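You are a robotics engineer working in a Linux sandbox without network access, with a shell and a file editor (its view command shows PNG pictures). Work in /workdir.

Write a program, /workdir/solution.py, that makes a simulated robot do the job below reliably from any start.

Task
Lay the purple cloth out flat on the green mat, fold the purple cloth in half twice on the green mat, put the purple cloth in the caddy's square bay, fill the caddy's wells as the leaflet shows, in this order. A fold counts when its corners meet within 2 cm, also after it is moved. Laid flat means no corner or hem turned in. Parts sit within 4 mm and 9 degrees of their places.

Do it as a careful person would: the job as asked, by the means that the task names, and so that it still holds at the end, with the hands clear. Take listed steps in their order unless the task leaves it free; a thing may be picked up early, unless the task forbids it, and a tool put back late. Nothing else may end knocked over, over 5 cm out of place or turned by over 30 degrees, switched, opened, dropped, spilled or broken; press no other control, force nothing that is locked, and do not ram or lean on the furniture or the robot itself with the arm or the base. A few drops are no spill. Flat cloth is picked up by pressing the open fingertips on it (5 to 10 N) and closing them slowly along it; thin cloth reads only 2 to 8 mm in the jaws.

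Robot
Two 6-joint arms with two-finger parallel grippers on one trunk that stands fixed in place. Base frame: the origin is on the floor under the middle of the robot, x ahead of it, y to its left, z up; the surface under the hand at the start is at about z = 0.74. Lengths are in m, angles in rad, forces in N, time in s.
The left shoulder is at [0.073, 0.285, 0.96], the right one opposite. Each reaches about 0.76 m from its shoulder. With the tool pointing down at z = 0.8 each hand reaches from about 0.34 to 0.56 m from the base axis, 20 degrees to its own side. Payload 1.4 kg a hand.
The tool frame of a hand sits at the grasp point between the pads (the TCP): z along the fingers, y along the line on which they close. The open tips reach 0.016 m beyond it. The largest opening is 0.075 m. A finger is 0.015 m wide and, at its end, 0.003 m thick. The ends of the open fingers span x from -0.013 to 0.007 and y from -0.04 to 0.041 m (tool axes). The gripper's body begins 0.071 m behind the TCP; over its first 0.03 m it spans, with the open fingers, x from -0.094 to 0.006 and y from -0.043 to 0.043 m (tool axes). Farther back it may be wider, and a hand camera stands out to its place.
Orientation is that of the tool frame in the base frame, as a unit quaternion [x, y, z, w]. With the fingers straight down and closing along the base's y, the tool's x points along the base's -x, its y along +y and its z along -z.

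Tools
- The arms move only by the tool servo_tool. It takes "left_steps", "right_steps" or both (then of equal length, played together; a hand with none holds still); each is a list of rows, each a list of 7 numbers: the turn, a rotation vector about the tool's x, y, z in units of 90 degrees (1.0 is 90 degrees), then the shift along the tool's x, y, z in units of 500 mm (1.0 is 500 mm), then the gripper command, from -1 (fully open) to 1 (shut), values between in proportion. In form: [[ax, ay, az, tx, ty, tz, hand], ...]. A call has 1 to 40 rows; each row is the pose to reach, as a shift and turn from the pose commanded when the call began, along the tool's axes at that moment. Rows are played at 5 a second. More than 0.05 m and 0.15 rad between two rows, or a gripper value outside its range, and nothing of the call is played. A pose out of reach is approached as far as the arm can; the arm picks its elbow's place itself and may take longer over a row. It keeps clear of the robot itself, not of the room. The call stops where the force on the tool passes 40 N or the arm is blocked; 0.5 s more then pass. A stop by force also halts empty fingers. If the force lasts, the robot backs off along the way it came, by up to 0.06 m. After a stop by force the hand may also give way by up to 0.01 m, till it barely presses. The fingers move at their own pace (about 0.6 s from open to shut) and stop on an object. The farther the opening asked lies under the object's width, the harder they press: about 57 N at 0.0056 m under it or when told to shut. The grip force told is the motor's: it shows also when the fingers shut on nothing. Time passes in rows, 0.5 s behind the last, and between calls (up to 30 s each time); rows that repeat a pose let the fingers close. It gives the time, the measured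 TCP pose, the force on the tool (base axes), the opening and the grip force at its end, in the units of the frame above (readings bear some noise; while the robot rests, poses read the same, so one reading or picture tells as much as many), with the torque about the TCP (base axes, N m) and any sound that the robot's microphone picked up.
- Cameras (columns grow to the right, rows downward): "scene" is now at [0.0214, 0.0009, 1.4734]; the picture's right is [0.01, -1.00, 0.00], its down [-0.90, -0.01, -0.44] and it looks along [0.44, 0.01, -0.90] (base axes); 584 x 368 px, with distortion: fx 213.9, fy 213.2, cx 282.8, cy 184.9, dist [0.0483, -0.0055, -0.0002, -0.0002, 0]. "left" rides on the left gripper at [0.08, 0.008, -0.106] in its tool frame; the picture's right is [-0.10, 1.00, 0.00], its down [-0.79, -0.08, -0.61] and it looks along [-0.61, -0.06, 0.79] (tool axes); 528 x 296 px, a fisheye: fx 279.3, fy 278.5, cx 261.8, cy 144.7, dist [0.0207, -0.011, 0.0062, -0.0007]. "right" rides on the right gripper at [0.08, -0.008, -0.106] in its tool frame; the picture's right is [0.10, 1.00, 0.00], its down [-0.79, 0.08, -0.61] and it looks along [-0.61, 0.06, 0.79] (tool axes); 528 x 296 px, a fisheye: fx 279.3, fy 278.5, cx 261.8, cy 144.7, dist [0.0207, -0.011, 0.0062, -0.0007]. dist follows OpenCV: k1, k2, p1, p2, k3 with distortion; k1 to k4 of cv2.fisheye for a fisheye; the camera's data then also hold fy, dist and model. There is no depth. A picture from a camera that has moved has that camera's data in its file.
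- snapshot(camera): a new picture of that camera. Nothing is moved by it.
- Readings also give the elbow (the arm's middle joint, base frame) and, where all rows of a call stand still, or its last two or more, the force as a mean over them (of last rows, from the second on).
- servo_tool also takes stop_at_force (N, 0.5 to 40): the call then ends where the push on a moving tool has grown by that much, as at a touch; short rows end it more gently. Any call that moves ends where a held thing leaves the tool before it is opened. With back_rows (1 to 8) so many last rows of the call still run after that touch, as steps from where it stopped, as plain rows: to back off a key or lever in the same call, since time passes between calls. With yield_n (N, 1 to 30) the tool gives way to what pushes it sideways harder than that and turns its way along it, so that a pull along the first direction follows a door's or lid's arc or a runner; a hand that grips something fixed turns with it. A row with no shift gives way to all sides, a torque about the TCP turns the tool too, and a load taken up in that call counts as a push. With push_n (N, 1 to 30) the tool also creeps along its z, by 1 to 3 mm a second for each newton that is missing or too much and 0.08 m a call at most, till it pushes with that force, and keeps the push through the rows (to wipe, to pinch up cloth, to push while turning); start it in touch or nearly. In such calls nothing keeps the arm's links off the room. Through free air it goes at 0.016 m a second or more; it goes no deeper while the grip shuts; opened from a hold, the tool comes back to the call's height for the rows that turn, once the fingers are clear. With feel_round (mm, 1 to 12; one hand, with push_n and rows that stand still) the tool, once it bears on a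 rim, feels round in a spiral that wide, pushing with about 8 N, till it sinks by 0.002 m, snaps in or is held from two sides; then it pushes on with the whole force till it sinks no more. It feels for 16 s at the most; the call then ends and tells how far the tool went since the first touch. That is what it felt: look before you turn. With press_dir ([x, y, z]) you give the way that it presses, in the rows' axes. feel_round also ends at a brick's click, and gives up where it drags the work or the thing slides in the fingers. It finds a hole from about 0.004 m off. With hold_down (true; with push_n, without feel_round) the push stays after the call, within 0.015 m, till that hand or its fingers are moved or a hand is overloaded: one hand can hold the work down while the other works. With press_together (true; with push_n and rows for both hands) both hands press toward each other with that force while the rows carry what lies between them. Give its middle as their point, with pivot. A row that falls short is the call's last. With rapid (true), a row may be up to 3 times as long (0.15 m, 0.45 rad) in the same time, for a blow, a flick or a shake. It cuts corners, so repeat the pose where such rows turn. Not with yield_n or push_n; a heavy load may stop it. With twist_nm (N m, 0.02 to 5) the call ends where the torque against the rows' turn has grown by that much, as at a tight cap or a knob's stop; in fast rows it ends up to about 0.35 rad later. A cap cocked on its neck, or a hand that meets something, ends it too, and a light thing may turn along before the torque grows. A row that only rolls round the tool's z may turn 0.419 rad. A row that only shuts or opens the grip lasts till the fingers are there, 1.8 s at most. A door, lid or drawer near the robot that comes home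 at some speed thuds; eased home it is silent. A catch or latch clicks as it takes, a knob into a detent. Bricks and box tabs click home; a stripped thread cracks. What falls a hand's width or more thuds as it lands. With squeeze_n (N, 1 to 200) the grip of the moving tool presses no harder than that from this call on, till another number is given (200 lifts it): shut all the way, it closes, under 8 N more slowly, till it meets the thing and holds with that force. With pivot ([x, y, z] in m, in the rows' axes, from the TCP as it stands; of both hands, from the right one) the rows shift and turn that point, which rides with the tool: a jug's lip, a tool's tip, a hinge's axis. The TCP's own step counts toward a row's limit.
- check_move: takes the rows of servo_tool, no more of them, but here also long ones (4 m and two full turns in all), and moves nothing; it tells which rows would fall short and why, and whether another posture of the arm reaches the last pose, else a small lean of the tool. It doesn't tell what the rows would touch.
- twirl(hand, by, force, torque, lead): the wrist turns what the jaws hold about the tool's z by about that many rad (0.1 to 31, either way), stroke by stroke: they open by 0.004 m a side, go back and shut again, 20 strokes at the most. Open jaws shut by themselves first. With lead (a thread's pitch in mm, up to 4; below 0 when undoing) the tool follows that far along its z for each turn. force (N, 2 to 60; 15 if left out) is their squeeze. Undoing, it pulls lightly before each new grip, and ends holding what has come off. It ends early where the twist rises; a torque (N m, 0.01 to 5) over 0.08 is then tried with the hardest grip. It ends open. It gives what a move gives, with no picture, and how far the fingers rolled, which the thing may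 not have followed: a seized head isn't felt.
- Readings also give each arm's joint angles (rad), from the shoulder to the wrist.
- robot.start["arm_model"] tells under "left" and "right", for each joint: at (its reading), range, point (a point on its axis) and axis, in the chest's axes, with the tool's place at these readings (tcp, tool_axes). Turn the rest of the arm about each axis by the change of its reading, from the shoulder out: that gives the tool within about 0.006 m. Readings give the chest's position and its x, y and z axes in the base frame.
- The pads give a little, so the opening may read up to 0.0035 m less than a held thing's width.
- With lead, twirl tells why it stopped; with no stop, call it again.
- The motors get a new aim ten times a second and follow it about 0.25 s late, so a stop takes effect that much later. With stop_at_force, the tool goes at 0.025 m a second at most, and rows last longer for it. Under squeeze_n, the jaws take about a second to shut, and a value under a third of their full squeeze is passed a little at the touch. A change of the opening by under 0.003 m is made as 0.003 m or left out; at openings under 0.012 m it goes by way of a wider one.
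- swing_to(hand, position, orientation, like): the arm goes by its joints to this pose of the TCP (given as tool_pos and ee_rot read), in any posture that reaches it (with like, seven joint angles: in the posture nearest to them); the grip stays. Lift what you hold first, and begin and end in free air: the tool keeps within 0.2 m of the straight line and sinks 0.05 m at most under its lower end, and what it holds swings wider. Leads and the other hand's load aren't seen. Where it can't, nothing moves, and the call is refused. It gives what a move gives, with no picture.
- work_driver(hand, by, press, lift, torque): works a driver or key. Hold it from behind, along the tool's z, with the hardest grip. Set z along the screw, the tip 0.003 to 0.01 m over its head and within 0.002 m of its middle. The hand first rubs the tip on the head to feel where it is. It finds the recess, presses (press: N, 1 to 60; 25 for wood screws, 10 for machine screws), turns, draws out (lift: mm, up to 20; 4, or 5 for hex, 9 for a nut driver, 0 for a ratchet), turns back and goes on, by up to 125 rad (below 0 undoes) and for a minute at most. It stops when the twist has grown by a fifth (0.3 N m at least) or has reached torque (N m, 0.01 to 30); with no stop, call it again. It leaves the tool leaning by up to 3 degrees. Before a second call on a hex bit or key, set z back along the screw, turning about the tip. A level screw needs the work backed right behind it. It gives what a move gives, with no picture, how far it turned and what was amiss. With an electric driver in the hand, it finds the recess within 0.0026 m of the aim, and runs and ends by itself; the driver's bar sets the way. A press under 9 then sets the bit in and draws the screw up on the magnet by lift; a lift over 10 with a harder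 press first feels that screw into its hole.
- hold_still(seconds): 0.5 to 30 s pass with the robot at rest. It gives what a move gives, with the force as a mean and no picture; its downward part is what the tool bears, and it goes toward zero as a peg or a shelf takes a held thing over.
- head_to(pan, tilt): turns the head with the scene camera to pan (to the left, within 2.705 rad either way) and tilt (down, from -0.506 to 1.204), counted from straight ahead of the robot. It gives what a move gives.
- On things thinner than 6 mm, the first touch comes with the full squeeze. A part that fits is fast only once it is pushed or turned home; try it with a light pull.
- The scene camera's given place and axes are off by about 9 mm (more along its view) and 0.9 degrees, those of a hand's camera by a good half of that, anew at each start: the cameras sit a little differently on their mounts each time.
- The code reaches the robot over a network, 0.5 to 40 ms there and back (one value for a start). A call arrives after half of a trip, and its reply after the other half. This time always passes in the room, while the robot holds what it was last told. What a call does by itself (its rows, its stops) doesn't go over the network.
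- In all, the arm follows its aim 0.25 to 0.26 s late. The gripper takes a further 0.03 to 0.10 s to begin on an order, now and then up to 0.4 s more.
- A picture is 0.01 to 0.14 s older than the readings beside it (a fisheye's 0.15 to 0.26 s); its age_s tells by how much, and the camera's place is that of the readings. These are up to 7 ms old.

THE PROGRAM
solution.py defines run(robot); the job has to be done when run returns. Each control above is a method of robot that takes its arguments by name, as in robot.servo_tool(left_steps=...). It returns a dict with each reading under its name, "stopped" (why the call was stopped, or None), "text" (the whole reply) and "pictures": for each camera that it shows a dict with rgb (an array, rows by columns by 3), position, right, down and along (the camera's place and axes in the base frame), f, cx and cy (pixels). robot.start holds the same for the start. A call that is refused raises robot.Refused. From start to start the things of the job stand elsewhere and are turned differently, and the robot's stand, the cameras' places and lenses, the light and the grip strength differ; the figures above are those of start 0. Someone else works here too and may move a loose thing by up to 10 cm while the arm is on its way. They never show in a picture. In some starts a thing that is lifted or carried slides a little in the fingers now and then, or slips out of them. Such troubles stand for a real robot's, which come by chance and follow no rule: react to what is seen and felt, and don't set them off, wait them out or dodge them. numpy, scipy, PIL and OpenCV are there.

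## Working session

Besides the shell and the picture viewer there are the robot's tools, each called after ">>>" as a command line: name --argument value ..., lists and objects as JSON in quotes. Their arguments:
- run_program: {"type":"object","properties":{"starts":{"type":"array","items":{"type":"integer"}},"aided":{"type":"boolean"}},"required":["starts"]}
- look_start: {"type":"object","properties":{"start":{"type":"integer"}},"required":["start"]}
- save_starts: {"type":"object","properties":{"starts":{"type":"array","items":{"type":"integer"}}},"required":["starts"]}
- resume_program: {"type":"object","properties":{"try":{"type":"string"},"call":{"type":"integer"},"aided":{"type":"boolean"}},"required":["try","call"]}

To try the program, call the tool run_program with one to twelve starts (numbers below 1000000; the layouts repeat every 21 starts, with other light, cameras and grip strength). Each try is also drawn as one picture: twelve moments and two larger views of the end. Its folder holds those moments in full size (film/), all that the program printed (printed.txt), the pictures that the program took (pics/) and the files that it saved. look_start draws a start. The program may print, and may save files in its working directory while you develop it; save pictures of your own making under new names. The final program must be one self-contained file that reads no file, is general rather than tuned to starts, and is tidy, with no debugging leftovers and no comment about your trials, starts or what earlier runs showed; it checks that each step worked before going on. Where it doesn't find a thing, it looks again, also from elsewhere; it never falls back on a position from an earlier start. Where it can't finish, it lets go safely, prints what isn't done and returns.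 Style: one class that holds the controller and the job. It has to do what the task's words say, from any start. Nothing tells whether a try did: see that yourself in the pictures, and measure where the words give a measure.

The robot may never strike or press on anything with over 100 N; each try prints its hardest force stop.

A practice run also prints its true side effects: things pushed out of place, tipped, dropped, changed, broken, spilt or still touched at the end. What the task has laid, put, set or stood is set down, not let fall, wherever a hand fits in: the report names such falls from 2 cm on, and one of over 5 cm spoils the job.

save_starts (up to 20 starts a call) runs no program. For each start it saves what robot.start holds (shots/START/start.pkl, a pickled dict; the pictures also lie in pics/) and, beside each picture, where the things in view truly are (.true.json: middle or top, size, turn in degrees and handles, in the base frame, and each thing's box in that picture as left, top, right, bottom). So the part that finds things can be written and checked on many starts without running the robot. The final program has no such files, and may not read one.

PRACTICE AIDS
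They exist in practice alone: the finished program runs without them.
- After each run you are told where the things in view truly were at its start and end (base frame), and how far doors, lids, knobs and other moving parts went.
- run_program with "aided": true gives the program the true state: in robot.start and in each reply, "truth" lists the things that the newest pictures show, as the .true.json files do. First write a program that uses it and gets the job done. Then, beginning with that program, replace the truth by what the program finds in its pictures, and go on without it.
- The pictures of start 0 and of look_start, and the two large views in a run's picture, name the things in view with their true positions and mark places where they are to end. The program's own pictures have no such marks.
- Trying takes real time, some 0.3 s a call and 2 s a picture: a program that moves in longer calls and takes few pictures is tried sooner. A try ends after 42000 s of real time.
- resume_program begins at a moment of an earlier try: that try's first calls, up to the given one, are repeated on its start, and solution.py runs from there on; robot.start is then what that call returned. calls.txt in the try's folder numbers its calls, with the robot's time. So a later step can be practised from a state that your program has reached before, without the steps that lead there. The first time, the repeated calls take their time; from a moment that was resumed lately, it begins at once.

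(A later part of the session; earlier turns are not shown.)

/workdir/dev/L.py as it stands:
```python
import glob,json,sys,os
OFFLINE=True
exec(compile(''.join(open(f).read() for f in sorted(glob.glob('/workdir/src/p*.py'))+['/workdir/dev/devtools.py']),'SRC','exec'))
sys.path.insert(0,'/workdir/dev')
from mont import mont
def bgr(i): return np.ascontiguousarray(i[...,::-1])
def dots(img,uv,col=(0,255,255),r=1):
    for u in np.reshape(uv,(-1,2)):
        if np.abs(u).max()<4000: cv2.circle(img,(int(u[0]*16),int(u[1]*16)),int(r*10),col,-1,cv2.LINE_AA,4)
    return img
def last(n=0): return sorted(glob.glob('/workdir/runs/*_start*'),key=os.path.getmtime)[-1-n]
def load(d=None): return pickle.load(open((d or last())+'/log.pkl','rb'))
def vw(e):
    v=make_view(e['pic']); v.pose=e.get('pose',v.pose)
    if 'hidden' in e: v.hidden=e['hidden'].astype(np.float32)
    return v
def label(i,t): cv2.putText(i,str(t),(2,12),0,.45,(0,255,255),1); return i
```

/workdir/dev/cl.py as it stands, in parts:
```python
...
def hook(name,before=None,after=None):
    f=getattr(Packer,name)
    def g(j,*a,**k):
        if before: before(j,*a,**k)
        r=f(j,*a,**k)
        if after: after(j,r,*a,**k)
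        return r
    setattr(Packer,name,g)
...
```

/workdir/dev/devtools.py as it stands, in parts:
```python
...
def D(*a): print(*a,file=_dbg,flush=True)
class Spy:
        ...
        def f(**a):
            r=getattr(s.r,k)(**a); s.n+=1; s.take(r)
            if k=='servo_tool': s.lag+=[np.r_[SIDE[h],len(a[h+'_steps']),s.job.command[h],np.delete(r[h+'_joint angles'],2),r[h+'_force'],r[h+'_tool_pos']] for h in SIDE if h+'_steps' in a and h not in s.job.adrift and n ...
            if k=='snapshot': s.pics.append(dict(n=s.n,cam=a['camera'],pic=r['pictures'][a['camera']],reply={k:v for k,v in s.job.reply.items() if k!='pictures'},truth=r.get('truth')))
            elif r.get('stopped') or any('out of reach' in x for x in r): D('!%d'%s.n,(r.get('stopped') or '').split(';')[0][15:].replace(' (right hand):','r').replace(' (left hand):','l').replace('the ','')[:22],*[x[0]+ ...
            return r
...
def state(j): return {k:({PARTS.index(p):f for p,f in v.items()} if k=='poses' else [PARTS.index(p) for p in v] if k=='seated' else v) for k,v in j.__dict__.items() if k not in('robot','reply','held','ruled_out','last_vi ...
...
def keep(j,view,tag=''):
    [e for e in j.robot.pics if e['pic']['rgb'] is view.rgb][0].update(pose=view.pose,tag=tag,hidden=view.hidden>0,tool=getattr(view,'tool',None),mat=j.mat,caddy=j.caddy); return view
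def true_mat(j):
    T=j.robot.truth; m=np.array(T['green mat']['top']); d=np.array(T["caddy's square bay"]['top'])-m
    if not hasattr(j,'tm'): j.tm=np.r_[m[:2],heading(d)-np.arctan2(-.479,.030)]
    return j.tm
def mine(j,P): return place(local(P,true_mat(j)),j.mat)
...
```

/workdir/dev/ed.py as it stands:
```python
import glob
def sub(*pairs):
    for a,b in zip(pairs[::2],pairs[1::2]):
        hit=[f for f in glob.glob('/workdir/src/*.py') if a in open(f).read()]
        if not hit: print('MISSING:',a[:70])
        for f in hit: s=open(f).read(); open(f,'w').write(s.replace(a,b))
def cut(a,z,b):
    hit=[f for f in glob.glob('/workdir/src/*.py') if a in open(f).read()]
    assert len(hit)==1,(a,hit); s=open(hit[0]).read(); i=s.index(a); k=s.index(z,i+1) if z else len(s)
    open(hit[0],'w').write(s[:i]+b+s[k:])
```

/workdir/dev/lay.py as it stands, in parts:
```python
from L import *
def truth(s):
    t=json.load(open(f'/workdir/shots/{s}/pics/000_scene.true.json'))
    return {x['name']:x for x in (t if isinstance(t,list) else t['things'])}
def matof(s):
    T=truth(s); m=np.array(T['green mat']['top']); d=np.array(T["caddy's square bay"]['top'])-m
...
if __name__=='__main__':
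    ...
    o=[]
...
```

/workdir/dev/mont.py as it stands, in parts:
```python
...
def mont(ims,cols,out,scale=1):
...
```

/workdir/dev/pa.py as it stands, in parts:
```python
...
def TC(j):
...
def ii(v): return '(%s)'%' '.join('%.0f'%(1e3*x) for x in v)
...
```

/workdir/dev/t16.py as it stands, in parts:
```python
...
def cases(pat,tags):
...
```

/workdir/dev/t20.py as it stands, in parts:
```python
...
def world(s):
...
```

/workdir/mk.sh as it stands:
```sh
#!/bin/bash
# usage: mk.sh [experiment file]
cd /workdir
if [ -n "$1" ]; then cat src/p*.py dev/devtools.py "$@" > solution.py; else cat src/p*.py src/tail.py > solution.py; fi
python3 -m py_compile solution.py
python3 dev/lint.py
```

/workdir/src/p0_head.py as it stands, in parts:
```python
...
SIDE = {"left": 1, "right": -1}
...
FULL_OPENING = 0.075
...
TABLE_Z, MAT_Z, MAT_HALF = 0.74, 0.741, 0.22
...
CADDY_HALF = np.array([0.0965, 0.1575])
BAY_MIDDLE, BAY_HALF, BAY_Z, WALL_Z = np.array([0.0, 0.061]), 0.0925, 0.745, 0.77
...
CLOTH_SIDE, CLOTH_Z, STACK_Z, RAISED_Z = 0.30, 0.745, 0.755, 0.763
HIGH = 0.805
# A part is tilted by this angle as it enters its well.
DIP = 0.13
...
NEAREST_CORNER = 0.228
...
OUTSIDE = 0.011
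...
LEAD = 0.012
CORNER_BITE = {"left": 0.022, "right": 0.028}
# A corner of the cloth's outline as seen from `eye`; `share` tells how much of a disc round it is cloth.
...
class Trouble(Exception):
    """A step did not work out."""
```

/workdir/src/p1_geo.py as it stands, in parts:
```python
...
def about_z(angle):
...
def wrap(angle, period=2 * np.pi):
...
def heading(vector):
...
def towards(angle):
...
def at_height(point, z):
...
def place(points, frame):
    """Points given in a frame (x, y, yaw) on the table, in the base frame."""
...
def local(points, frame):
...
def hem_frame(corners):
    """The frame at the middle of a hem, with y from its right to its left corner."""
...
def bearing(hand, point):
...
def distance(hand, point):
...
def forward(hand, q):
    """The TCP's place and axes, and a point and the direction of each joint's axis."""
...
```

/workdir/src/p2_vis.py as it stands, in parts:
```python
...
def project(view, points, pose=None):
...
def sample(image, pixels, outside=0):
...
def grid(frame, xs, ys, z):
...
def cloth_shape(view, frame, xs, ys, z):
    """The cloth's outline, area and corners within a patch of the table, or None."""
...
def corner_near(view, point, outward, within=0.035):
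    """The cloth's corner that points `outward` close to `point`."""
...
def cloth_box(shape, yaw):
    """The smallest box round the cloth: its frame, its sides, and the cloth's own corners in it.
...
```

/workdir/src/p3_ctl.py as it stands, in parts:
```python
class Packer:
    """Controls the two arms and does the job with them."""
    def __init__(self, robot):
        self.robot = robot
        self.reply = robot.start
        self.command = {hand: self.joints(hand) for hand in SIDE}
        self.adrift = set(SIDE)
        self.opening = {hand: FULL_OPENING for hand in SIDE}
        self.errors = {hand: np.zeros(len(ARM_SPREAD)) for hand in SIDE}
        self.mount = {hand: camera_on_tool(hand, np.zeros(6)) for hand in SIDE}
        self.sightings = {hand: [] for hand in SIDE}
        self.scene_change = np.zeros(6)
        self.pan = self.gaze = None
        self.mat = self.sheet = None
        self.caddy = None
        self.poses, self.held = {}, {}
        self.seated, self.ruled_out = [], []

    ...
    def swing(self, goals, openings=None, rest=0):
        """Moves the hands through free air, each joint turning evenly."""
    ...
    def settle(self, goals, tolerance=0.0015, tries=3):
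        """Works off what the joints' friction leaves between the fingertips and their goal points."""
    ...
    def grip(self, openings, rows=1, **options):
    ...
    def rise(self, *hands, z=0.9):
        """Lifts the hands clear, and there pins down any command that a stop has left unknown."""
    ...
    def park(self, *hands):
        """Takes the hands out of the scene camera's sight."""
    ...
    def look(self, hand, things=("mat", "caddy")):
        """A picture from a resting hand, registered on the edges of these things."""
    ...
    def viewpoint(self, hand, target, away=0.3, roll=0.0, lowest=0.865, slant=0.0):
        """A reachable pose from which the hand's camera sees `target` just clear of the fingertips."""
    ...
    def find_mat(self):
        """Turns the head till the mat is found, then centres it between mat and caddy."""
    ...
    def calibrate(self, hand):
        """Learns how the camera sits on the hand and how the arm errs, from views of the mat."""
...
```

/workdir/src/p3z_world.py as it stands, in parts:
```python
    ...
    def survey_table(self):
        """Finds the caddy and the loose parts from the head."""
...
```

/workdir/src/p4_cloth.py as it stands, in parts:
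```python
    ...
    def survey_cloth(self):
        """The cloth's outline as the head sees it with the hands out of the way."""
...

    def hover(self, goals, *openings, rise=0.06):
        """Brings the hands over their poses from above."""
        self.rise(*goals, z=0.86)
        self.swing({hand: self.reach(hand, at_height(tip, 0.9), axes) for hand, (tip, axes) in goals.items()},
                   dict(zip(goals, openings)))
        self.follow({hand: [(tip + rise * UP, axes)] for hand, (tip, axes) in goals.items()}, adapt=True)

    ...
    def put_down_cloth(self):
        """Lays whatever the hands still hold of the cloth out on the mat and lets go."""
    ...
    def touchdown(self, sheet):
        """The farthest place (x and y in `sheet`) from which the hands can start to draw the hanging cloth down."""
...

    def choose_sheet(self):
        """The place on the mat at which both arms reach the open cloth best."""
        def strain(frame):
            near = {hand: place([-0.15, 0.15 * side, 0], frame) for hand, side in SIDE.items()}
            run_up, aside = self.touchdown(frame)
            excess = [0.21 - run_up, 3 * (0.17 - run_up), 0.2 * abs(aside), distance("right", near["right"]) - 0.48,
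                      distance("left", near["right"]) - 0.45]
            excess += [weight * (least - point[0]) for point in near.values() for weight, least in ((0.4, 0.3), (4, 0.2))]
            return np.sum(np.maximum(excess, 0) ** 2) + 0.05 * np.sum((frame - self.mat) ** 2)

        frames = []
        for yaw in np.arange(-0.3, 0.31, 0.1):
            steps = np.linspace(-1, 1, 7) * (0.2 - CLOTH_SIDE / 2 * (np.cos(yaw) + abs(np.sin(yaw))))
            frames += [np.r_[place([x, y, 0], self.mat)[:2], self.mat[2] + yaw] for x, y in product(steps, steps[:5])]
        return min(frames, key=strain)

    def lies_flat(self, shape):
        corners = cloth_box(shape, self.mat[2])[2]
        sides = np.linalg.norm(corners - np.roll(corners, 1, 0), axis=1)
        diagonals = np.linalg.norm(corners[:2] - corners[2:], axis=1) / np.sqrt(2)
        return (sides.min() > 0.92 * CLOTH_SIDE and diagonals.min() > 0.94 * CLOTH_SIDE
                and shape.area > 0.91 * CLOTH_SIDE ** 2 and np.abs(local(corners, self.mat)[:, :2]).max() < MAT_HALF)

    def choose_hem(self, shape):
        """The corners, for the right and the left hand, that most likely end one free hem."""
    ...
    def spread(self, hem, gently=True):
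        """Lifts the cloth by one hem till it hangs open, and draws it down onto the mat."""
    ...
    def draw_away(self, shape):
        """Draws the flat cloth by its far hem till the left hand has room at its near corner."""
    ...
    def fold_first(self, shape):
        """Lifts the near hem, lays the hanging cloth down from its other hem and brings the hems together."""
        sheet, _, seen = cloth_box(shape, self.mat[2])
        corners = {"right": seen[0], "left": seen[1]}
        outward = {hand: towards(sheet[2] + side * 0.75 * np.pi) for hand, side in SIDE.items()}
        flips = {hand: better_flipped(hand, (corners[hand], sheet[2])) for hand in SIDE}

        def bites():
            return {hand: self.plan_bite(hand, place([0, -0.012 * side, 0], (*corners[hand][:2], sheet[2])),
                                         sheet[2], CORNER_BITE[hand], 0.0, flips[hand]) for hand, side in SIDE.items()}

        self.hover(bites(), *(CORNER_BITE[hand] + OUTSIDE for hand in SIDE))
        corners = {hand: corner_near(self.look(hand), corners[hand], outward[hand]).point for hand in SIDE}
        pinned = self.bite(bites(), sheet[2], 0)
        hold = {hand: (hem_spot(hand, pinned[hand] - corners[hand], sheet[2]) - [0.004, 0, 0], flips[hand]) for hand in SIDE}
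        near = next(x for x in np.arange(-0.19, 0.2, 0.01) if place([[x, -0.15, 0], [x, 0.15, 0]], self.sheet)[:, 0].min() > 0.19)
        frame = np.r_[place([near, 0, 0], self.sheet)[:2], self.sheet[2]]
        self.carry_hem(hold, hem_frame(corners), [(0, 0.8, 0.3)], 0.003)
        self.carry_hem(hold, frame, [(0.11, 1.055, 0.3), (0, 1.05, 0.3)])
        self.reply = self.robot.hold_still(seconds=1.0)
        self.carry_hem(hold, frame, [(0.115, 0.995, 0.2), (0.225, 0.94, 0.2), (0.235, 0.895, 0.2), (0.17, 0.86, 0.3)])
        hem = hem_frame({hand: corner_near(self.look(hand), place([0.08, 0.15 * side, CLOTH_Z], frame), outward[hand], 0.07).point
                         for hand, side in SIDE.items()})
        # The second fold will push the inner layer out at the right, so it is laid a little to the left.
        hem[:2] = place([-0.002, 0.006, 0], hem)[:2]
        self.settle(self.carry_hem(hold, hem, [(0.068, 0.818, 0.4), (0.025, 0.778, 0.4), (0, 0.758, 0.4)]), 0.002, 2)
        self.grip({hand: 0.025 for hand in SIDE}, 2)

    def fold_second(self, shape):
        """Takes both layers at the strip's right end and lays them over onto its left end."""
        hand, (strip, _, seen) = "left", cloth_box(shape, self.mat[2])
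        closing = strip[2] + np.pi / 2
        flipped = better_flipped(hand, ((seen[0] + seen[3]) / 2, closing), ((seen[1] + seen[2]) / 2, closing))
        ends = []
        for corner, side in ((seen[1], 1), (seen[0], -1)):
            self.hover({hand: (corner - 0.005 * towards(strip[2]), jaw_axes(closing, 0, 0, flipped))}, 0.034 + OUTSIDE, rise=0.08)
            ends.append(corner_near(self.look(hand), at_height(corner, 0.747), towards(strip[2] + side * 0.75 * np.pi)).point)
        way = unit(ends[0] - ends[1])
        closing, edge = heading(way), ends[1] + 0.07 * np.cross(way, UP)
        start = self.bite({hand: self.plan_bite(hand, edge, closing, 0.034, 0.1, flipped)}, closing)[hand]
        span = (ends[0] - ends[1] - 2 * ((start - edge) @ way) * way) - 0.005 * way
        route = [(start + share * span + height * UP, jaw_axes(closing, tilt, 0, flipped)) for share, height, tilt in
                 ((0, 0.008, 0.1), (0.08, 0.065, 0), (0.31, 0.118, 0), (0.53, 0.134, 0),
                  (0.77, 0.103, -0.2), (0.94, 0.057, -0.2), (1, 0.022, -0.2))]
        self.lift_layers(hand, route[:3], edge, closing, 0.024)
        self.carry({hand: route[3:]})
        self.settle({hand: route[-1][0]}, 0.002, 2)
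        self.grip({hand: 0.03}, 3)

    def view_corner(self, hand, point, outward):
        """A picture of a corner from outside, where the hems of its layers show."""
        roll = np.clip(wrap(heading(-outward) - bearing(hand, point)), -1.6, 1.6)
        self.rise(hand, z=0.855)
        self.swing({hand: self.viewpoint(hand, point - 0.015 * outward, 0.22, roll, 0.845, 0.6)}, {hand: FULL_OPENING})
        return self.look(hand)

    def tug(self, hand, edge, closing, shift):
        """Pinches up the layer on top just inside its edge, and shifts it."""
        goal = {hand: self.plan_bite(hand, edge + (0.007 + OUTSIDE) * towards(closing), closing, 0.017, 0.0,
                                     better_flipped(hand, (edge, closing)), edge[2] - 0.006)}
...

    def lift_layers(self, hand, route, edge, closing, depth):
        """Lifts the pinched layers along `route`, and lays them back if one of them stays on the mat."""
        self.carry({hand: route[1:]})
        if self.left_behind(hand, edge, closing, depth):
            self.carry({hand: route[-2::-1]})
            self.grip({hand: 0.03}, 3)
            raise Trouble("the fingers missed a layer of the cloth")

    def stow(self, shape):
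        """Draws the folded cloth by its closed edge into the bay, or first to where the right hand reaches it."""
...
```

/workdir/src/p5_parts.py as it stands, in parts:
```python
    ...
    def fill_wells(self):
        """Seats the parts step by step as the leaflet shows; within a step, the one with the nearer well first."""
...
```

View /workdir/view/a.png

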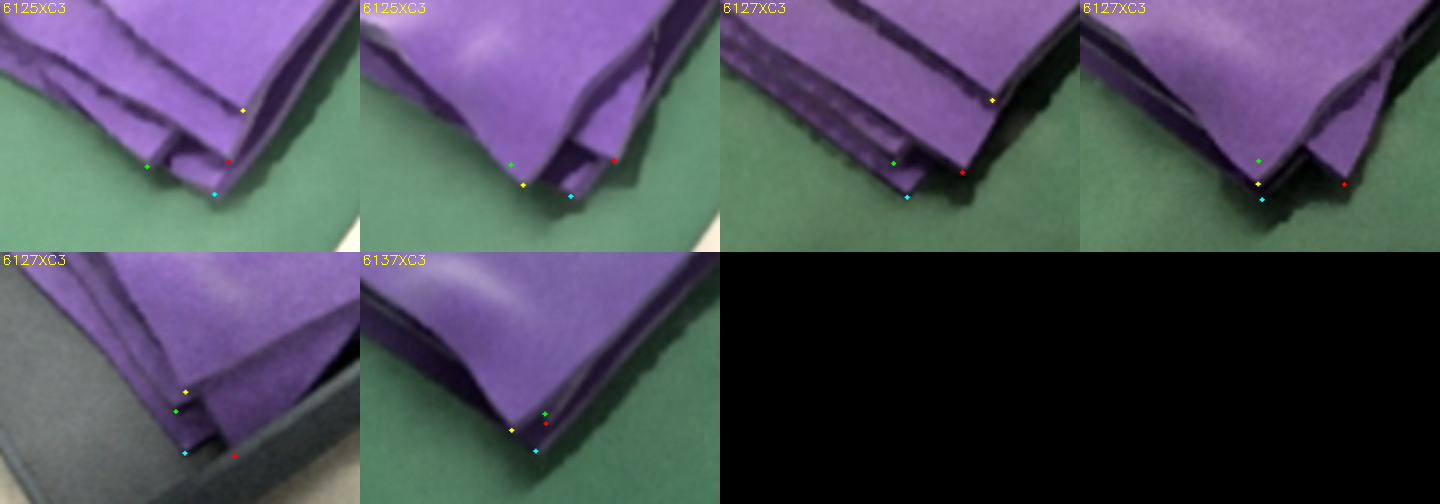

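```bash
cd /workdir/dev && cat > t46.py <<'E'
from t20 import *
for s in range(21):
    j=world(s); S=j.choose_sheet(); near=next(x for x in np.arange(-0.19, 0.2, 0.01) if place([[x, -0.15, 0], [x, 0.15, 0]], S)[:, 0].min() > 0.19)
    print(s,*[h[0]+'%d/%d'%tuple(100*distance(h,place([near+.15,y,0],S)) for y in(-.14,.12)) for h in SIDE],end=' | ')
E
python3 t46.py
```

```text
0 l46/29 r46/62 | 1 l50/35 r45/62 | 2 l44/40 r57/77 | 3 l49/50 r63/84 | 4 l43/48 r62/86 | 5 l43/34 r57/75 | 6 l51/38 r43/62 | 7 l37/31 r58/77 | 8 l34/38 r60/84 | 9 l40/31 r65/80 | 10 l40/42 r61/83 | 11 l54/41 r48/65 | 12 l51/39 r45/63 | 13 l52/37 r43/60 | 14 l43/41 r60/81 | 15 l45/47 r63/85 | 16 l51/37 r49/65 | 17 l41/46 r64/87 | 18 l48/35 r45/63 | 19 l40/31 r63/78 | 20 l51/34 r46/62 | 
```

```bash
cd /workdir/dev && cat > x.py <<'E'
from ed import *
cut('    def choose_sheet','    def lies_flat','''    def best_place(self, half, strains):
        """The frame on the mat, for a cloth of these half sides, at which the strains that it gives are least."""
        frames = [np.r_[place([x, y, 0], self.mat)[:2], self.mat[2] + yaw]
                  for x, y, yaw in product(np.linspace(-0.1, 0.1, 13), np.linspace(-0.05, 0.05, 7), np.linspace(-0.3, 0.3, 7))
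                  if (np.abs(about_z(yaw)[:2, :2]) @ half + np.abs([x, y])).max() < MAT_HALF - 0.019]
        return min(frames, key=lambda frame: np.sum(np.maximum(strains(frame), 0) ** 2) + 0.05 * np.sum((frame - self.mat) ** 2))

    def sheet_strains(self, frame):
        """What makes it hard for the arms to lay the open cloth here, and to take it up again."""
        near = {hand: place([-0.15, 0.15 * side, 0], frame) for hand, side in SIDE.items()}
        run_up, aside = self.touchdown(frame)
        return [0.21 - run_up, 3 * (0.17 - run_up), 0.2 * abs(aside), distance("right", near["right"]) - 0.48,
                *(weight * (least - point[0]) for point in near.values() for weight, least in ((0.4, 0.3), (4, 0.2)))]

    def strip_strains(self, frame):
        """What makes it hard for the arms to lay the cloth here in the first fold, and to fold it again."""
        start = place([[-STRIP_START, -0.15, 0], [-STRIP_START, 0.15, 0]], frame)
        return [10 * (0.195 - start[:, 0].min()), 5 * (-0.24 - local(start, self.mat)[:, 0].min()),
                2 * (distance("left", place([0, -0.14, 0], frame)) - 0.43), distance("right", place([0, -0.14, 0], frame)) - 0.55]

''')
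sub('''        near = next(x for x in np.arange(-0.19, 0.2, 0.01) if place([[x, -0.15, 0], [x, 0.15, 0]], self.sheet)[:, 0].min() > 0.19)
        frame = np.r_[place([near, 0, 0], self.sheet)[:2], self.sheet[2]]
''','''        strip = self.best_place([0.085, 0.15], self.strip_strains)
        frame = np.r_[place([-STRIP_START, 0, 0], strip)[:2], strip[2]]
''','CORNER_BITE = {"left": 0.022, "right": 0.028}','''CORNER_BITE = 0.023
# In the first fold, the hands start to lay the hanging cloth down this far before the middle of its place.
STRIP_START = 0.155''','CORNER_BITE[hand], 0.0','CORNER_BITE, 0.0','*(CORNER_BITE[hand] + OUTSIDE for hand in SIDE)','CORNER_BITE + OUTSIDE',
'def hover(self, goals, *openings, rise=0.06)','def hover(self, goals, opening, rise=0.06)','dict(zip(goals, openings))','dict.fromkeys(goals, opening)',
'HIGH = 0.805\n','','HIGH','0.805')
cut('    def view_corner','    def tug','''    def view_corner(self, hand, point, outward):
        """Two pictures of a corner from outside, where the hems of its layers show."""
        self.rise(hand, z=0.855)
        roll, views = np.clip(wrap(heading(-outward) - bearing(hand, point)), -1.2, 1.2), []
        for aside in (-0.55, 0.55):
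            self.swing({hand: self.viewpoint(hand, point - 0.015 * outward, 0.21, roll + aside, 0.845, 0.55)}, {hand: FULL_OPENING})
            views.append(self.look(hand))
        return views

''')
E
python3 x.py; cat > t46.py <<'E'
from t20 import *
for s in range(21):
    j=world(s); S=j.best_place([.085,.15],j.strip_strains); H=j.best_place([.15,.15],j.sheet_strains); f=lambda S:'%d,%d,%d'%(*np.round(100*local(at_height(S,0),j.mat)[:2]),round(10*(S[2]-j.mat[2])))
    print(s,f(H),f(S),*[h[0]+'%d'%(100*distance(h,place([0,-.14,0],S))) for h in SIDE],end=' | ')
E
python3 t46.py
```

```text
0 3,-5,0 2,2,0 l42 r52 | 1 2,0,0 -7,5,0 l45 r43 | 2 -5,-5,0 -8,-3,0 l44 r58 | 3 -5,-5,0 -10,-5,0 l48 r62 | 4 -5,-5,0 -8,-5,0 l43 r62 | 5 -3,-5,0 -8,-5,0 l42 r56 | 6 0,0,0 -8,5,0 l44 r43 | 7 -5,-5,0 -7,-5,0 l38 r59 | 8 -5,-5,0 -8,-5,0 l35 r61 | 9 3,-3,-1 5,-3,-2 l39 r64 | 10 -5,-5,0 -8,-5,0 l41 r61 | 11 -2,0,0 -10,5,0 l50 r49 | 12 0,0,0 -8,5,0 l46 r43 | 13 0,0,0 -8,5,0 l50 r45 | 14 -5,-5,0 -8,-5,0 l44 r61 | 15 -5,-5,0 -8,-5,0 l46 r63 | 16 0,0,0 -8,5,0 l47 r48 | 17 -5,-5,0 -8,-5,0 l42 r64 | 18 2,0,0 -7,5,0 l42 r45 | 19 2,-2,-2 3,-3,-2 l40 r62 | 20 0,0,0 -8,5,0 l48 r48 | 
```

```bash
cd /workdir/dev && cat > x.py <<'E'
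from ed import *
sub('''        hem = hem_frame({hand: corner_near(self.look(hand), place([0.08, 0.15 * side, CLOTH_Z], frame), outward[hand], 0.07).point
                         for hand, side in SIDE.items()})
''','''        under = {hand: corner_near(self.look(hand), place([0.08, 0.15 * side, CLOTH_Z], frame), outward[hand], 0.07).point
                 for hand, side in SIDE.items()}
        hem = hem_frame(under)
''','''        self.grip({hand: 0.025 for hand in SIDE}, 2)

''','''        self.grip({hand: 0.025 for hand in SIDE}, 2)
        self.park("right")
        self.folds, self.corners = 1, {}
        for hand, side in SIDE.items():
            goal = at_height(under[hand], 0.752) + (0.007 - 0.004 * side) * towards(hem[2] + np.pi / 2)
            self.corners[hand] = (under[hand] + self.match_corner("left", goal, hem[2], side)) / 2

''','''        self.settle({hand: route[-1][0]}, 0.002, 2)
        self.grip({hand: 0.03}, 3)
''','''        self.settle({hand: route[-1][0]}, 0.002, 2)
        self.grip({hand: 0.03}, 3)
        self.folds = 2
        self.match_corner(hand, at_height(self.corners["left"], RAISED_Z) + 0.004 * way, closing - np.pi / 2, 1)
''','    def lift_layers','''    def match_corner(self, hand, goal, facing, side):
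        """Tugs the top layer's near corner on this side till it lies over `goal`. Gives its place."""
        ahead, inward = towards(facing), towards(facing - side * np.pi / 2)
        for tolerance in (0.008, 0.009, 0.01, 0.012, np.inf):
            corner = self.top_corner(hand, goal, facing, side)
            shift = at_height(goal - corner, 0)
            if np.linalg.norm(shift) < tolerance:
                return corner
            along, closing = (0.016 * inward, ahead) if self.folds == 1 else (0.018 * ahead, inward)
            self.tug(hand, at_height(corner + along, goal[2]), heading(closing), shift)

    def top_corner(self, hand, point, facing, side):
        views = self.view_corner(hand, point, towards(facing + side * 0.75 * np.pi))
        return point

    def lift_layers''','''        self.caddy = None
        self.poses, self.held''','''        self.caddy = None
        self.folds, self.corners = 0, {}
        self.poses, self.held''')
open('/workdir/src/p4_cloth.py','a').write('''
    def looks_folded(self, shape):
        """Whether the outline is that of the cloth after the folds that were made."""
        size = cloth_box(shape, self.mat[2])[1]
        return (self.folds > 0 and np.abs(size - [0.165, 0.3 if self.folds == 1 else 0.165]).max() < 0.035
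                and shape.area > 0.8 * size.prod())

    def pack_cloth(self):
        """Lays, folds and stows the cloth, each time going on from the state in which it is seen."""
        for _ in range(8):
            shape = self.survey_cloth()
            try:
                if self.lies_flat(shape):
                    if cloth_box(shape, self.mat[2])[2][1][0] < NEAREST_CORNER:
                        self.draw_away(shape)
                    else:
                        self.fold_first(shape)
                elif not self.looks_folded(shape):
                    self.folds = 0
                    hem = self.choose_hem(shape)
                    if hem is None:
                        break
                    self.spread(hem)
                elif self.folds == 1:
                    self.fold_second(shape)
                elif local(shape.middle, self.caddy)[1] > CADDY_HALF[1]:
                    self.stow(shape)
                else:
                    return shape
            except Trouble as trouble:
                D(trouble)
                self.put_down_cloth()
        raise Trouble("the cloth could not be folded and stowed")
''')
E
python3 x.py; cat > ca.py <<'E'
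def TT(j): return mine(j,j.robot.truth['purple cloth']['own_corners'])
def gaps(j,tag=''):
    P=np.round(local(TT(j),j.mat)*1e3).astype(int)[:,:2]; f=lambda v:'%d/%d'%tuple(v)
    D(tag+('A%s B%s'%(f(P[0]-P[3]),f(P[1]-P[2])) if j.folds==1 else 'A%s B%s D%s M%d'%(f(P[0]-P[2]),f(P[1]-P[2]),f(P[3]-P[2]),round(cdist(P,P).max()))))
def _vc(j,V,h,p,o):
    k=3 if j.folds==2 else int(local(p,j.mat)[1]>0)
    for i,v in enumerate(V): keep(j,v,'XC%d%d'%(k,i)); j.robot.pics[i-len(V)].update(goal=p,outward=o)
hook('view_corner',after=_vc)
def _sc(j,s):
    keep(j,s.view,'Xc%d'%j.folds); n=j.robot.n; pickle.dump(state(j),open(f'state_{n}.pkl','wb')); z=cloth_box(s,j.mat[2])[1]
    if j.robot.truth['purple cloth']['lies_open']>.6: D('@%d'%n,'open',j.robot.truth['purple cloth']['lies_open'],'' if j.lies_flat(s) else 'NOTFLAT')
    elif j.folds: gaps(j,'@%d '%n+('' if j.looks_folded(s) else 'ODD%s%.2f '%(ii(z),s.area/z.prod())))
hook('survey_cloth',after=_sc)
hook('tug',before=lambda j,h,e,c,s: D('tug'+ii((s@about_z(j.mat[2]))[:2])))
def begin(j):
    j.park(); j.find_mat(); true_mat(j); TC(j)
    for h in SIDE: j.calibrate(h); j.park(h)
    j.survey_table(); j.sheet=j.best_place([.15,.15],j.sheet_strains)
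E
cat > e42.py <<'E'
_tc=Packer.top_corner
def tcn(j,h,p,f,s): _tc(j,h,p,f,s); return TT(j)[3 if j.folds==2 else (1+s)//2]
Packer.top_corner=tcn
def experiment(j):
    begin(j); s=j.pack_cloth(); E=local(s.edge,j.caddy)[:,:2]-BAY_MIDDLE; D('bay',ii(E.min(0)),ii(E.max(0)),'top',j.robot.truth['purple cloth']['top_z'])
    j.top_corner('right',place([-.075,.135,.767],j.caddy),j.caddy[2],1); D('\nPARTS'); j.fill_wells(); D('\nDONE')
E
cat > ../d3.sh <<'E'
#!/bin/bash
cd /workdir; python3 - "$@" <<'P'
import sys,glob,os,re
for d in sorted(glob.glob('runs/*_start*'),key=os.path.getmtime)[-int(sys.argv[1]):]:
    t=open(d+'/dbg.txt').read().replace('the ','').replace(' bottle',''); a,_,b=t.partition('PARTS')
    a=';'.join(l.strip() for l in a.split('\n') if l.strip() and not re.match('cad|WRONG|MARK',l))
    dips=len(re.findall(r'^n\d+\(',b,re.M))
    b=';'.join(l.strip() for l in b.split('\n') if l.strip() and not re.match(r'cad|WRONG|#|l\d|n\d|-?\d|OK|CADDY',l))
    print(d[5:].replace('_start','s'),a[:620],'|| dips',dips,b[:330].replace('MARK end ','@'))
P
E
chmod +x ../d3.sh; cd ..; ./mk.sh dev/cl.py dev/pa.py dev/ca.py dev/e42.py
```

```text
(no output)
```

>>> run_program --starts '[42,43,44,45,51,53]' --aided true

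```text
start 42: the program ran to its end; ended at 840 s after 523 calls; force stops 1, the hardest at 41 N; side effects: none; picture: runs/078_start42/film.png
truly, at the start (base frame, m): purple cloth middle [0.394, -0.103, 0.749], its own corners [[0.497, -0.137, 0.762], [0.211, -0.103, 0.766], [0.267, -0.099, 0.748], [0.549, -0.03, 0.743]], 43% lying open; green mat top [0.376, 0.191, 0.741], turned -77.0 degrees; caddy's square bay top [0.517, -0.268, 0.745], turned -77.0 degrees; wax tin middle [0.315, -0.39, 0.76], turned 96.0 degrees; chrome paste tin middle [0.383, -0.455, 0.76], turned -109.0 degrees; alloy polish bottle middle [0.378, -0.337, 0.782], turned -143.0 degrees; touch-up paint bottle middle [0.245, -0.412, 0.77], turned -130.0 degrees; visor spray bottle middle [0.303, -0.475, 0.785], turned 6.0 degrees; saddle soap bottle middle [0.279, -0.33, 0.78], turned 141.0 degrees; spoke brush middle [0.24, -0.201, 0.777], turned -31.0 degrees; caddy middle [0.531, -0.327, 0.755], turned -77.0 degrees
truly, at the end (base frame, m):

start 43: the program ran to its end; ended at 698 s after 446 calls; force stops 0; side effects: none; picture: runs/078_start43/film.png
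truly, at the start (base frame, m): purple cloth middle [0.424, -0.207, 0.749], its own corners [[0.522, -0.254, 0.762], [0.242, -0.185, 0.766], [0.299, -0.187, 0.748], [0.587, -0.154, 0.743]], 43% lying open; green mat top [0.443, 0.087, 0.741], turned -84.0 degrees; caddy's square bay top [0.526, -0.386, 0.745], turned -84.0 degrees; wax tin middle [0.265, -0.42, 0.76], turned 27.0 degrees; chrome paste tin middle [0.364, -0.424, 0.76], turned 151.0 degrees; alloy polish bottle middle [0.278, -0.541, 0.782], turned 158.0 degrees; touch-up paint bottle middle [0.348, -0.5, 0.77], turned -160.0 degrees; visor spray bottle middle [0.312, -0.651, 0.785], turned 33.0 degrees; saddle soap bottle middle [0.374, -0.335, 0.78], turned 28.0 degrees; spoke brush middle [0.405, -0.608, 0.777], turned 71.0 degrees; caddy middle [0.532, -0.446, 0.755], turned -84.0 degrees
truly, at the end (base frame, m):

start 44: the program ran to its end; ended at 687 s after 431 calls; force stops 0; side effects: none; picture: runs/078_start44/film.png
truly, at the start (base frame, m): purple cloth middle [0.501, 0.01, 0.749], its own corners [[0.594, -0.045, 0.762], [0.322, 0.05, 0.766], [0.378, 0.042, 0.748], [0.668, 0.048, 0.743]], 43% lying open; green mat top [0.548, 0.301, 0.741], turned -89.0 degrees; caddy's square bay top [0.585, -0.177, 0.745], turned -89.0 degrees; wax tin middle [0.412, -0.128, 0.76], turned -57.0 degrees; chrome paste tin middle [0.372, -0.392, 0.76], turned -126.0 degrees; alloy polish bottle middle [0.427, -0.319, 0.782], turned -61.0 degrees; touch-up paint bottle middle [0.361, -0.295, 0.77], turned 110.0 degrees; visor spray bottle middle [0.364, -0.221, 0.785], turned -42.0 degrees; saddle soap bottle middle [0.31, -0.083, 0.78], turned 64.0 degrees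; spoke brush middle [0.422, -0.212, 0.777], turned 42.0 degrees
truly, at the end (base frame, m):

start 45: the program ran to its end; ended at 656 s after 353 calls; force stops 0; side effects: none; picture: runs/078_start45/film.png
truly, at the start (base frame, m): purple cloth middle [0.547, 0.027, 0.749], its own corners [[0.631, -0.041, 0.762], [0.375, 0.091, 0.766], [0.43, 0.075, 0.748], [0.718, 0.041, 0.743]], 43% lying open; green mat top [0.633, 0.309, 0.741], turned -97.0 degrees; caddy's square bay top [0.605, -0.17, 0.745], turned -97.0 degrees; wax tin middle [0.457, -0.186, 0.76], turned -97.0 degrees; chrome paste tin middle [0.376, -0.358, 0.76], turned -109.0 degrees; alloy polish bottle middle [0.419, -0.284, 0.782], turned -168.0 degrees; touch-up paint bottle middle [0.451, -0.083, 0.77], turned -45.0 degrees; visor spray bottle middle [0.367, -0.117, 0.785], turned 2.0 degrees; saddle soap bottle middle [0.354, -0.186, 0.78], turned 33.0 degrees; spoke brush middle [0.329, -0.271, 0.777], turned 82.0 degrees; caddy middle [0.598, -0.231, 0.755], turned -97.0 degrees
truly, at the end (base frame, m):

start 51: the program ran to its end; ended at 207 s after 138 calls; force stops 0; side effects: none; picture: runs/078_start51/film.png
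truly, at the start (base frame, m): purple cloth middle [0.444, 0.077, 0.749], its own corners [[0.552, 0.077, 0.762], [0.27, 0.02, 0.766], [0.322, 0.042, 0.748], [0.568, 0.195, 0.743]], 43% lying open; green mat top [0.335, 0.351, 0.741], turned -58.0 degrees; caddy's square bay top [0.612, -0.041, 0.745], turned -58.0 degrees; wax tin middle [0.456, -0.142, 0.76], turned 160.0 degrees; chrome paste tin middle [0.543, -0.28, 0.76], turned -63.0 degrees; alloy polish bottle middle [0.486, -0.214, 0.782], turned 154.0 degrees; touch-up paint bottle middle [0.546, -0.206, 0.77], turned -146.0 degrees; visor spray bottle middle [0.487, -0.337, 0.785], turned -43.0 degrees; saddle soap bottle middle [0.374, -0.101, 0.78], turned -163.0 degrees; spoke brush middle [0.415, -0.217, 0.777], turned 168.0 degrees
truly, at the end (base frame, m):

start 53: the program ran to its end; ended at 990 s after 657 calls; force stops 0; side effects: none; picture: runs/078_start53/film.png
truly, at the start (base frame, m): purple cloth middle [0.531, -0.209, 0.749], its own corners [[0.628, -0.255, 0.762], [0.349, -0.187, 0.766], [0.405, -0.189, 0.748], [0.693, -0.155, 0.743]], 43% lying open; green mat top [0.549, 0.085, 0.741], turned -83.0 degrees; caddy's square bay top [0.633, -0.387, 0.745], turned -83.0 degrees; wax tin middle [0.412, -0.489, 0.76], turned 68.0 degrees; chrome paste tin middle [0.462, -0.358, 0.76], turned -9.0 degrees; alloy polish bottle middle [0.499, -0.573, 0.782], turned 27.0 degrees; touch-up paint bottle middle [0.444, -0.639, 0.77], turned 32.0 degrees; visor spray bottle middle [0.435, -0.583, 0.785], turned -165.0 degrees; saddle soap bottle middle [0.396, -0.343, 0.78], turned -105.0 degrees; spoke brush middle [0.495, -0.501, 0.777], turned 171.0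 degrees
truly, at the end (base frame, m):
```

```bash
cd /workdir && ./d3.sh 6
```

```text
078s51 !14  l:meet robot's;@78 open 0.94 NOTFLAT;left hand has no pose with enough room;@86 open 0.94 NOTFLAT;left hand has no pose with enough room;@94 open 0.94 NOTFLAT;left hand has no pose with enough room;@102 open 0.94 NOTFLAT;left hand has no pose with enough room;@110 open 0.94 NOTFLAT;left hand has no pose with enough room;@118 open 0.94 NOTFLAT;left hand has no pose with enough room;@126 open 0.94 NOTFLAT;left hand has no pose with enough room;EXC Trouble('cloth could not be folded and stowed') ['experiment:2033', 'pack_cloth:1593'] || dips 0 
078s44 !56  r:meet other ar;@78 open 0.99;@121 A4/6 B9/3;tug(2 28);@175 A25/27 B10/-5 D2/7 M37;@194 A23/20 B7/-10 D-5/-2 M36;@215 A56/26 B34/-7 D21/0 M62;bay (-78 -87) (120 87) top 0.782 || dips 9 DONE;@424 t 676
078s43 @76 open 1.0;tug(-14 -1);@137 A2/10 B-1/4;tug(3 26);@190 A16/17 B7/10 D-3/3 M24;@213 A22/9 B4/4 D-3/-8 M30;bay (-80 -112) (125 80) top 0.788 || dips 7 fingers missed wax tin;MOVED wax t (27 57) 0;!384 4r held thing left too;visor spray slipped out of fingers;MOVED visor (-3 4) 0;DONE;@439 t 687
078s42 @75 open 0.95;tug(13 14);tug(-1 16);@163 A-10/9 B-9/-15;tug(-1 15);@215 A-11/16 B-9/-16 D-3/0 M32;@236 A-6/17 B-2/-16 D3/-10 M33;bay (-83 -113) (85 81) top 0.782 || dips 8 !395 2r force on tool passe;BAD (-28 10 12) 90;visor spray does not stand in its well;MOVED visor (245 42) 90;aside;!418 5r held thing left too;visor spray slipped out of fingers;aside;!438 6r held thing left too;visor spray slipped out of fingers;MOVED visor (-176 340) 90;aside;MOVED visor (-13 12) 0;DONE;@516 t 829
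078s53 @80 open 0.99;!96 4r held thing left too;cloth slipped out of fingers;@107 open 0.99;@151 A7/8 B7/6;tug(11 21);tug(17 25);tug(23 31);tug(8 11);!249 7l held thing left too;@265 A17/20 B8/6 D-4/5 M26;@287 A25/8 B12/-3 D1/-7 M28;bay (-75 -92) (123 90) top 0.786 || dips 9 wax tin does not stand in its well;MOVED wax t (118 -30) 0;DONE;@650 t 979
078s45 @77 open 0.98 NOTFLAT;right hand missed its corner of cloth;@114 open 0.98 NOTFLAT;@154 open 1.0 NOTFLAT;@193 open 1.0 NOTFLAT;right hand missed its corner of cloth;@229 open 1.0 NOTFLAT;@270 open 1.0 NOTFLAT;@310 open 1.0 NOTFLAT;EXC Trouble('cloth could not be folded and stowed') ['experiment:2033', 'pack_cloth:1593'] || dips 0 
```

```bash
cd /workdir/dev && cat > t47.py <<'E'
from t16 import *
C=list(cases(sys.argv[1],sys.argv[2].split(','))); print(len(C)); ims=[]
for d,e,T in C[int(sys.argv[3])::int(sys.argv[4])][:int(sys.argv[5])]:
    k=int(e['tag'][2]); P=T[[0,3]].mean(0) if k==0 else T[[1,2]].mean(0); v=vw(e); c=project(v,P)
    i=cv2.resize(cv2.getRectSubPix(bgr(v.rgb),(180,126),(c[0],c[1]+35))[::-1,::-1],None,fx=2,fy=2,interpolation=cv2.INTER_CUBIC)
    i=np.clip(i*1.5,0,255).astype(np.uint8)
    for t,col in zip(T,((0,0,255),(0,255,0),(255,255,0),(0,255,255))): dots(i,(np.array([89.5,62.5])-(project(v,t)-c-[0,35])+.5)*2,col,r=3)
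    ims.append(label(i,d[1:3]+d[-2:]+e['tag']+' z'+' '.join('%d'%(1e3*t[2]-740) for t in T)))
mont(ims,4,'/workdir/view/a.png',1)
E
python3 t47.py '078*4[234]' XC30,XC31 0 1 16
```

```text
18
```

View /workdir/view/a.png

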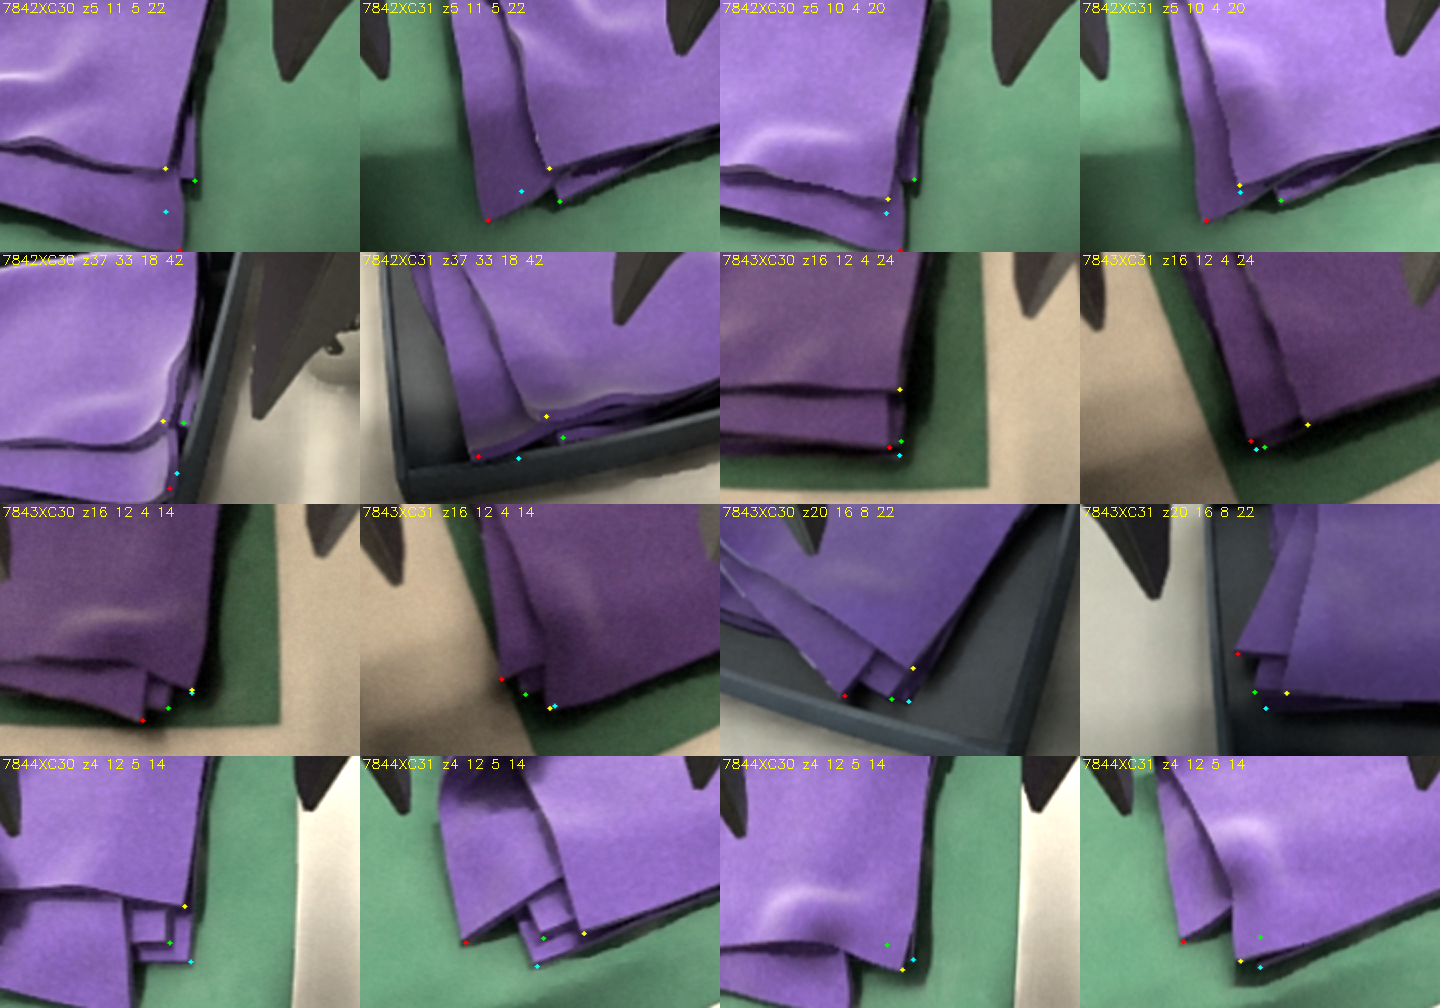

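```bash
cd /workdir/dev && python3 - <<'E'
from lay import *
for pat in('076*','078*'):
  A=np.concatenate([np.load(f) for f in glob.glob('/workdir/runs/'+pat+'/lag.npy')]); A=A[np.linalg.norm(A[:,14:17],axis=1)>7]; T=[]
  for r in A:
    p,R,J=forward('left' if r[0]>0 else 'right',r[8:14]); T.append([-np.cross(a,p-o)@r[14:17] for o,a in J])
  T=np.array(T); d=A[:,2:8]-A[:,8:14]; print(len(A),((T*T).sum(0)/(T*d).sum(0)).round(1),[round(np.corrcoef(T[:,i],d[:,i])[0,1],2) for i in range(6)])
for s in(45,51,42,44):
  for e in [e for e in load('/workdir/runs/078_start%d'%s) if e.get('tag')=='Xc0'][1:5:2]:
    v=vw(e); sh=cloth_shape(v,e['mat'],np.arange(-.36,.36,.002),np.arange(-.72,.4,.002),CLOTH_Z); c=cloth_box(sh,e['mat'][2])[2]; t=[t for t in e['truth'] if 'cloth' in t['name']][0]; T=np.array(t['own_corners'])
    f=lambda c:np.round(1e3*np.r_[np.linalg.norm(c-np.roll(c,1,0),axis=1),np.linalg.norm(c[:2]-c[2:],axis=1)/2**.5]).astype(int)
    print(s,f(c),f(T),round(sh.area/.09,2),t['lies_open'],np.abs(local(c,e['mat'])[:,:2]).max(0).round(3))
E
python3 - <<'E'
import sys; sys.path.insert(0,'/workdir/dev')
from lay import *
ims=[]
for s,k in((45,1),(51,1),(42,1)):
    e=[e for e in load('/workdir/runs/078_start%d'%s) if e.get('tag')=='Xc0'][k]; v=vw(e); a=np.linspace(.26,-.26,300); ims.append(bgr(sample(v.rgb,project(v,grid(e['mat'],a,a,.745)))))
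cv2.imwrite('/workdir/view/a.png',np.hstack(ims))
E
```

```text
173 [  73.5   58.2 -928.6   17.2   12.3    9. ] [np.float64(0.98), np.float64(0.76), np.float64(0.07), np.float64(0.8), np.float64(0.97), np.float64(0.95)]
193 [135.9 105.1 131.5  72.2  27.1  43.4] [np.float64(0.68), np.float64(0.61), np.float64(0.52), np.float64(0.28), np.float64(0.57), np.float64(0.38)]
45 [286 284 288 286 280 292] [294 287 293 301 288 299] 0.94 0.98 [0.196 0.192]
45 [283 294 288 300 288 295] [297 293 299 300 292 303] 0.96 1.0 [0.198 0.24 ]
51 [248 285 291 281 266 285] [248 294 282 277 255 294] 0.91 0.94 [0.19  0.212]
51 [248 285 293 282 268 285] [248 294 282 277 255 294] 0.91 0.94 [0.192 0.212]
42 [297 290 277 296 289 291] [301 295 279 300 293 294] 0.93 0.95 [0.196 0.184]
44 [297 289 292 287 288 295] [300 289 295 301 293 300] 0.95 0.99 [0.2   0.198]
```

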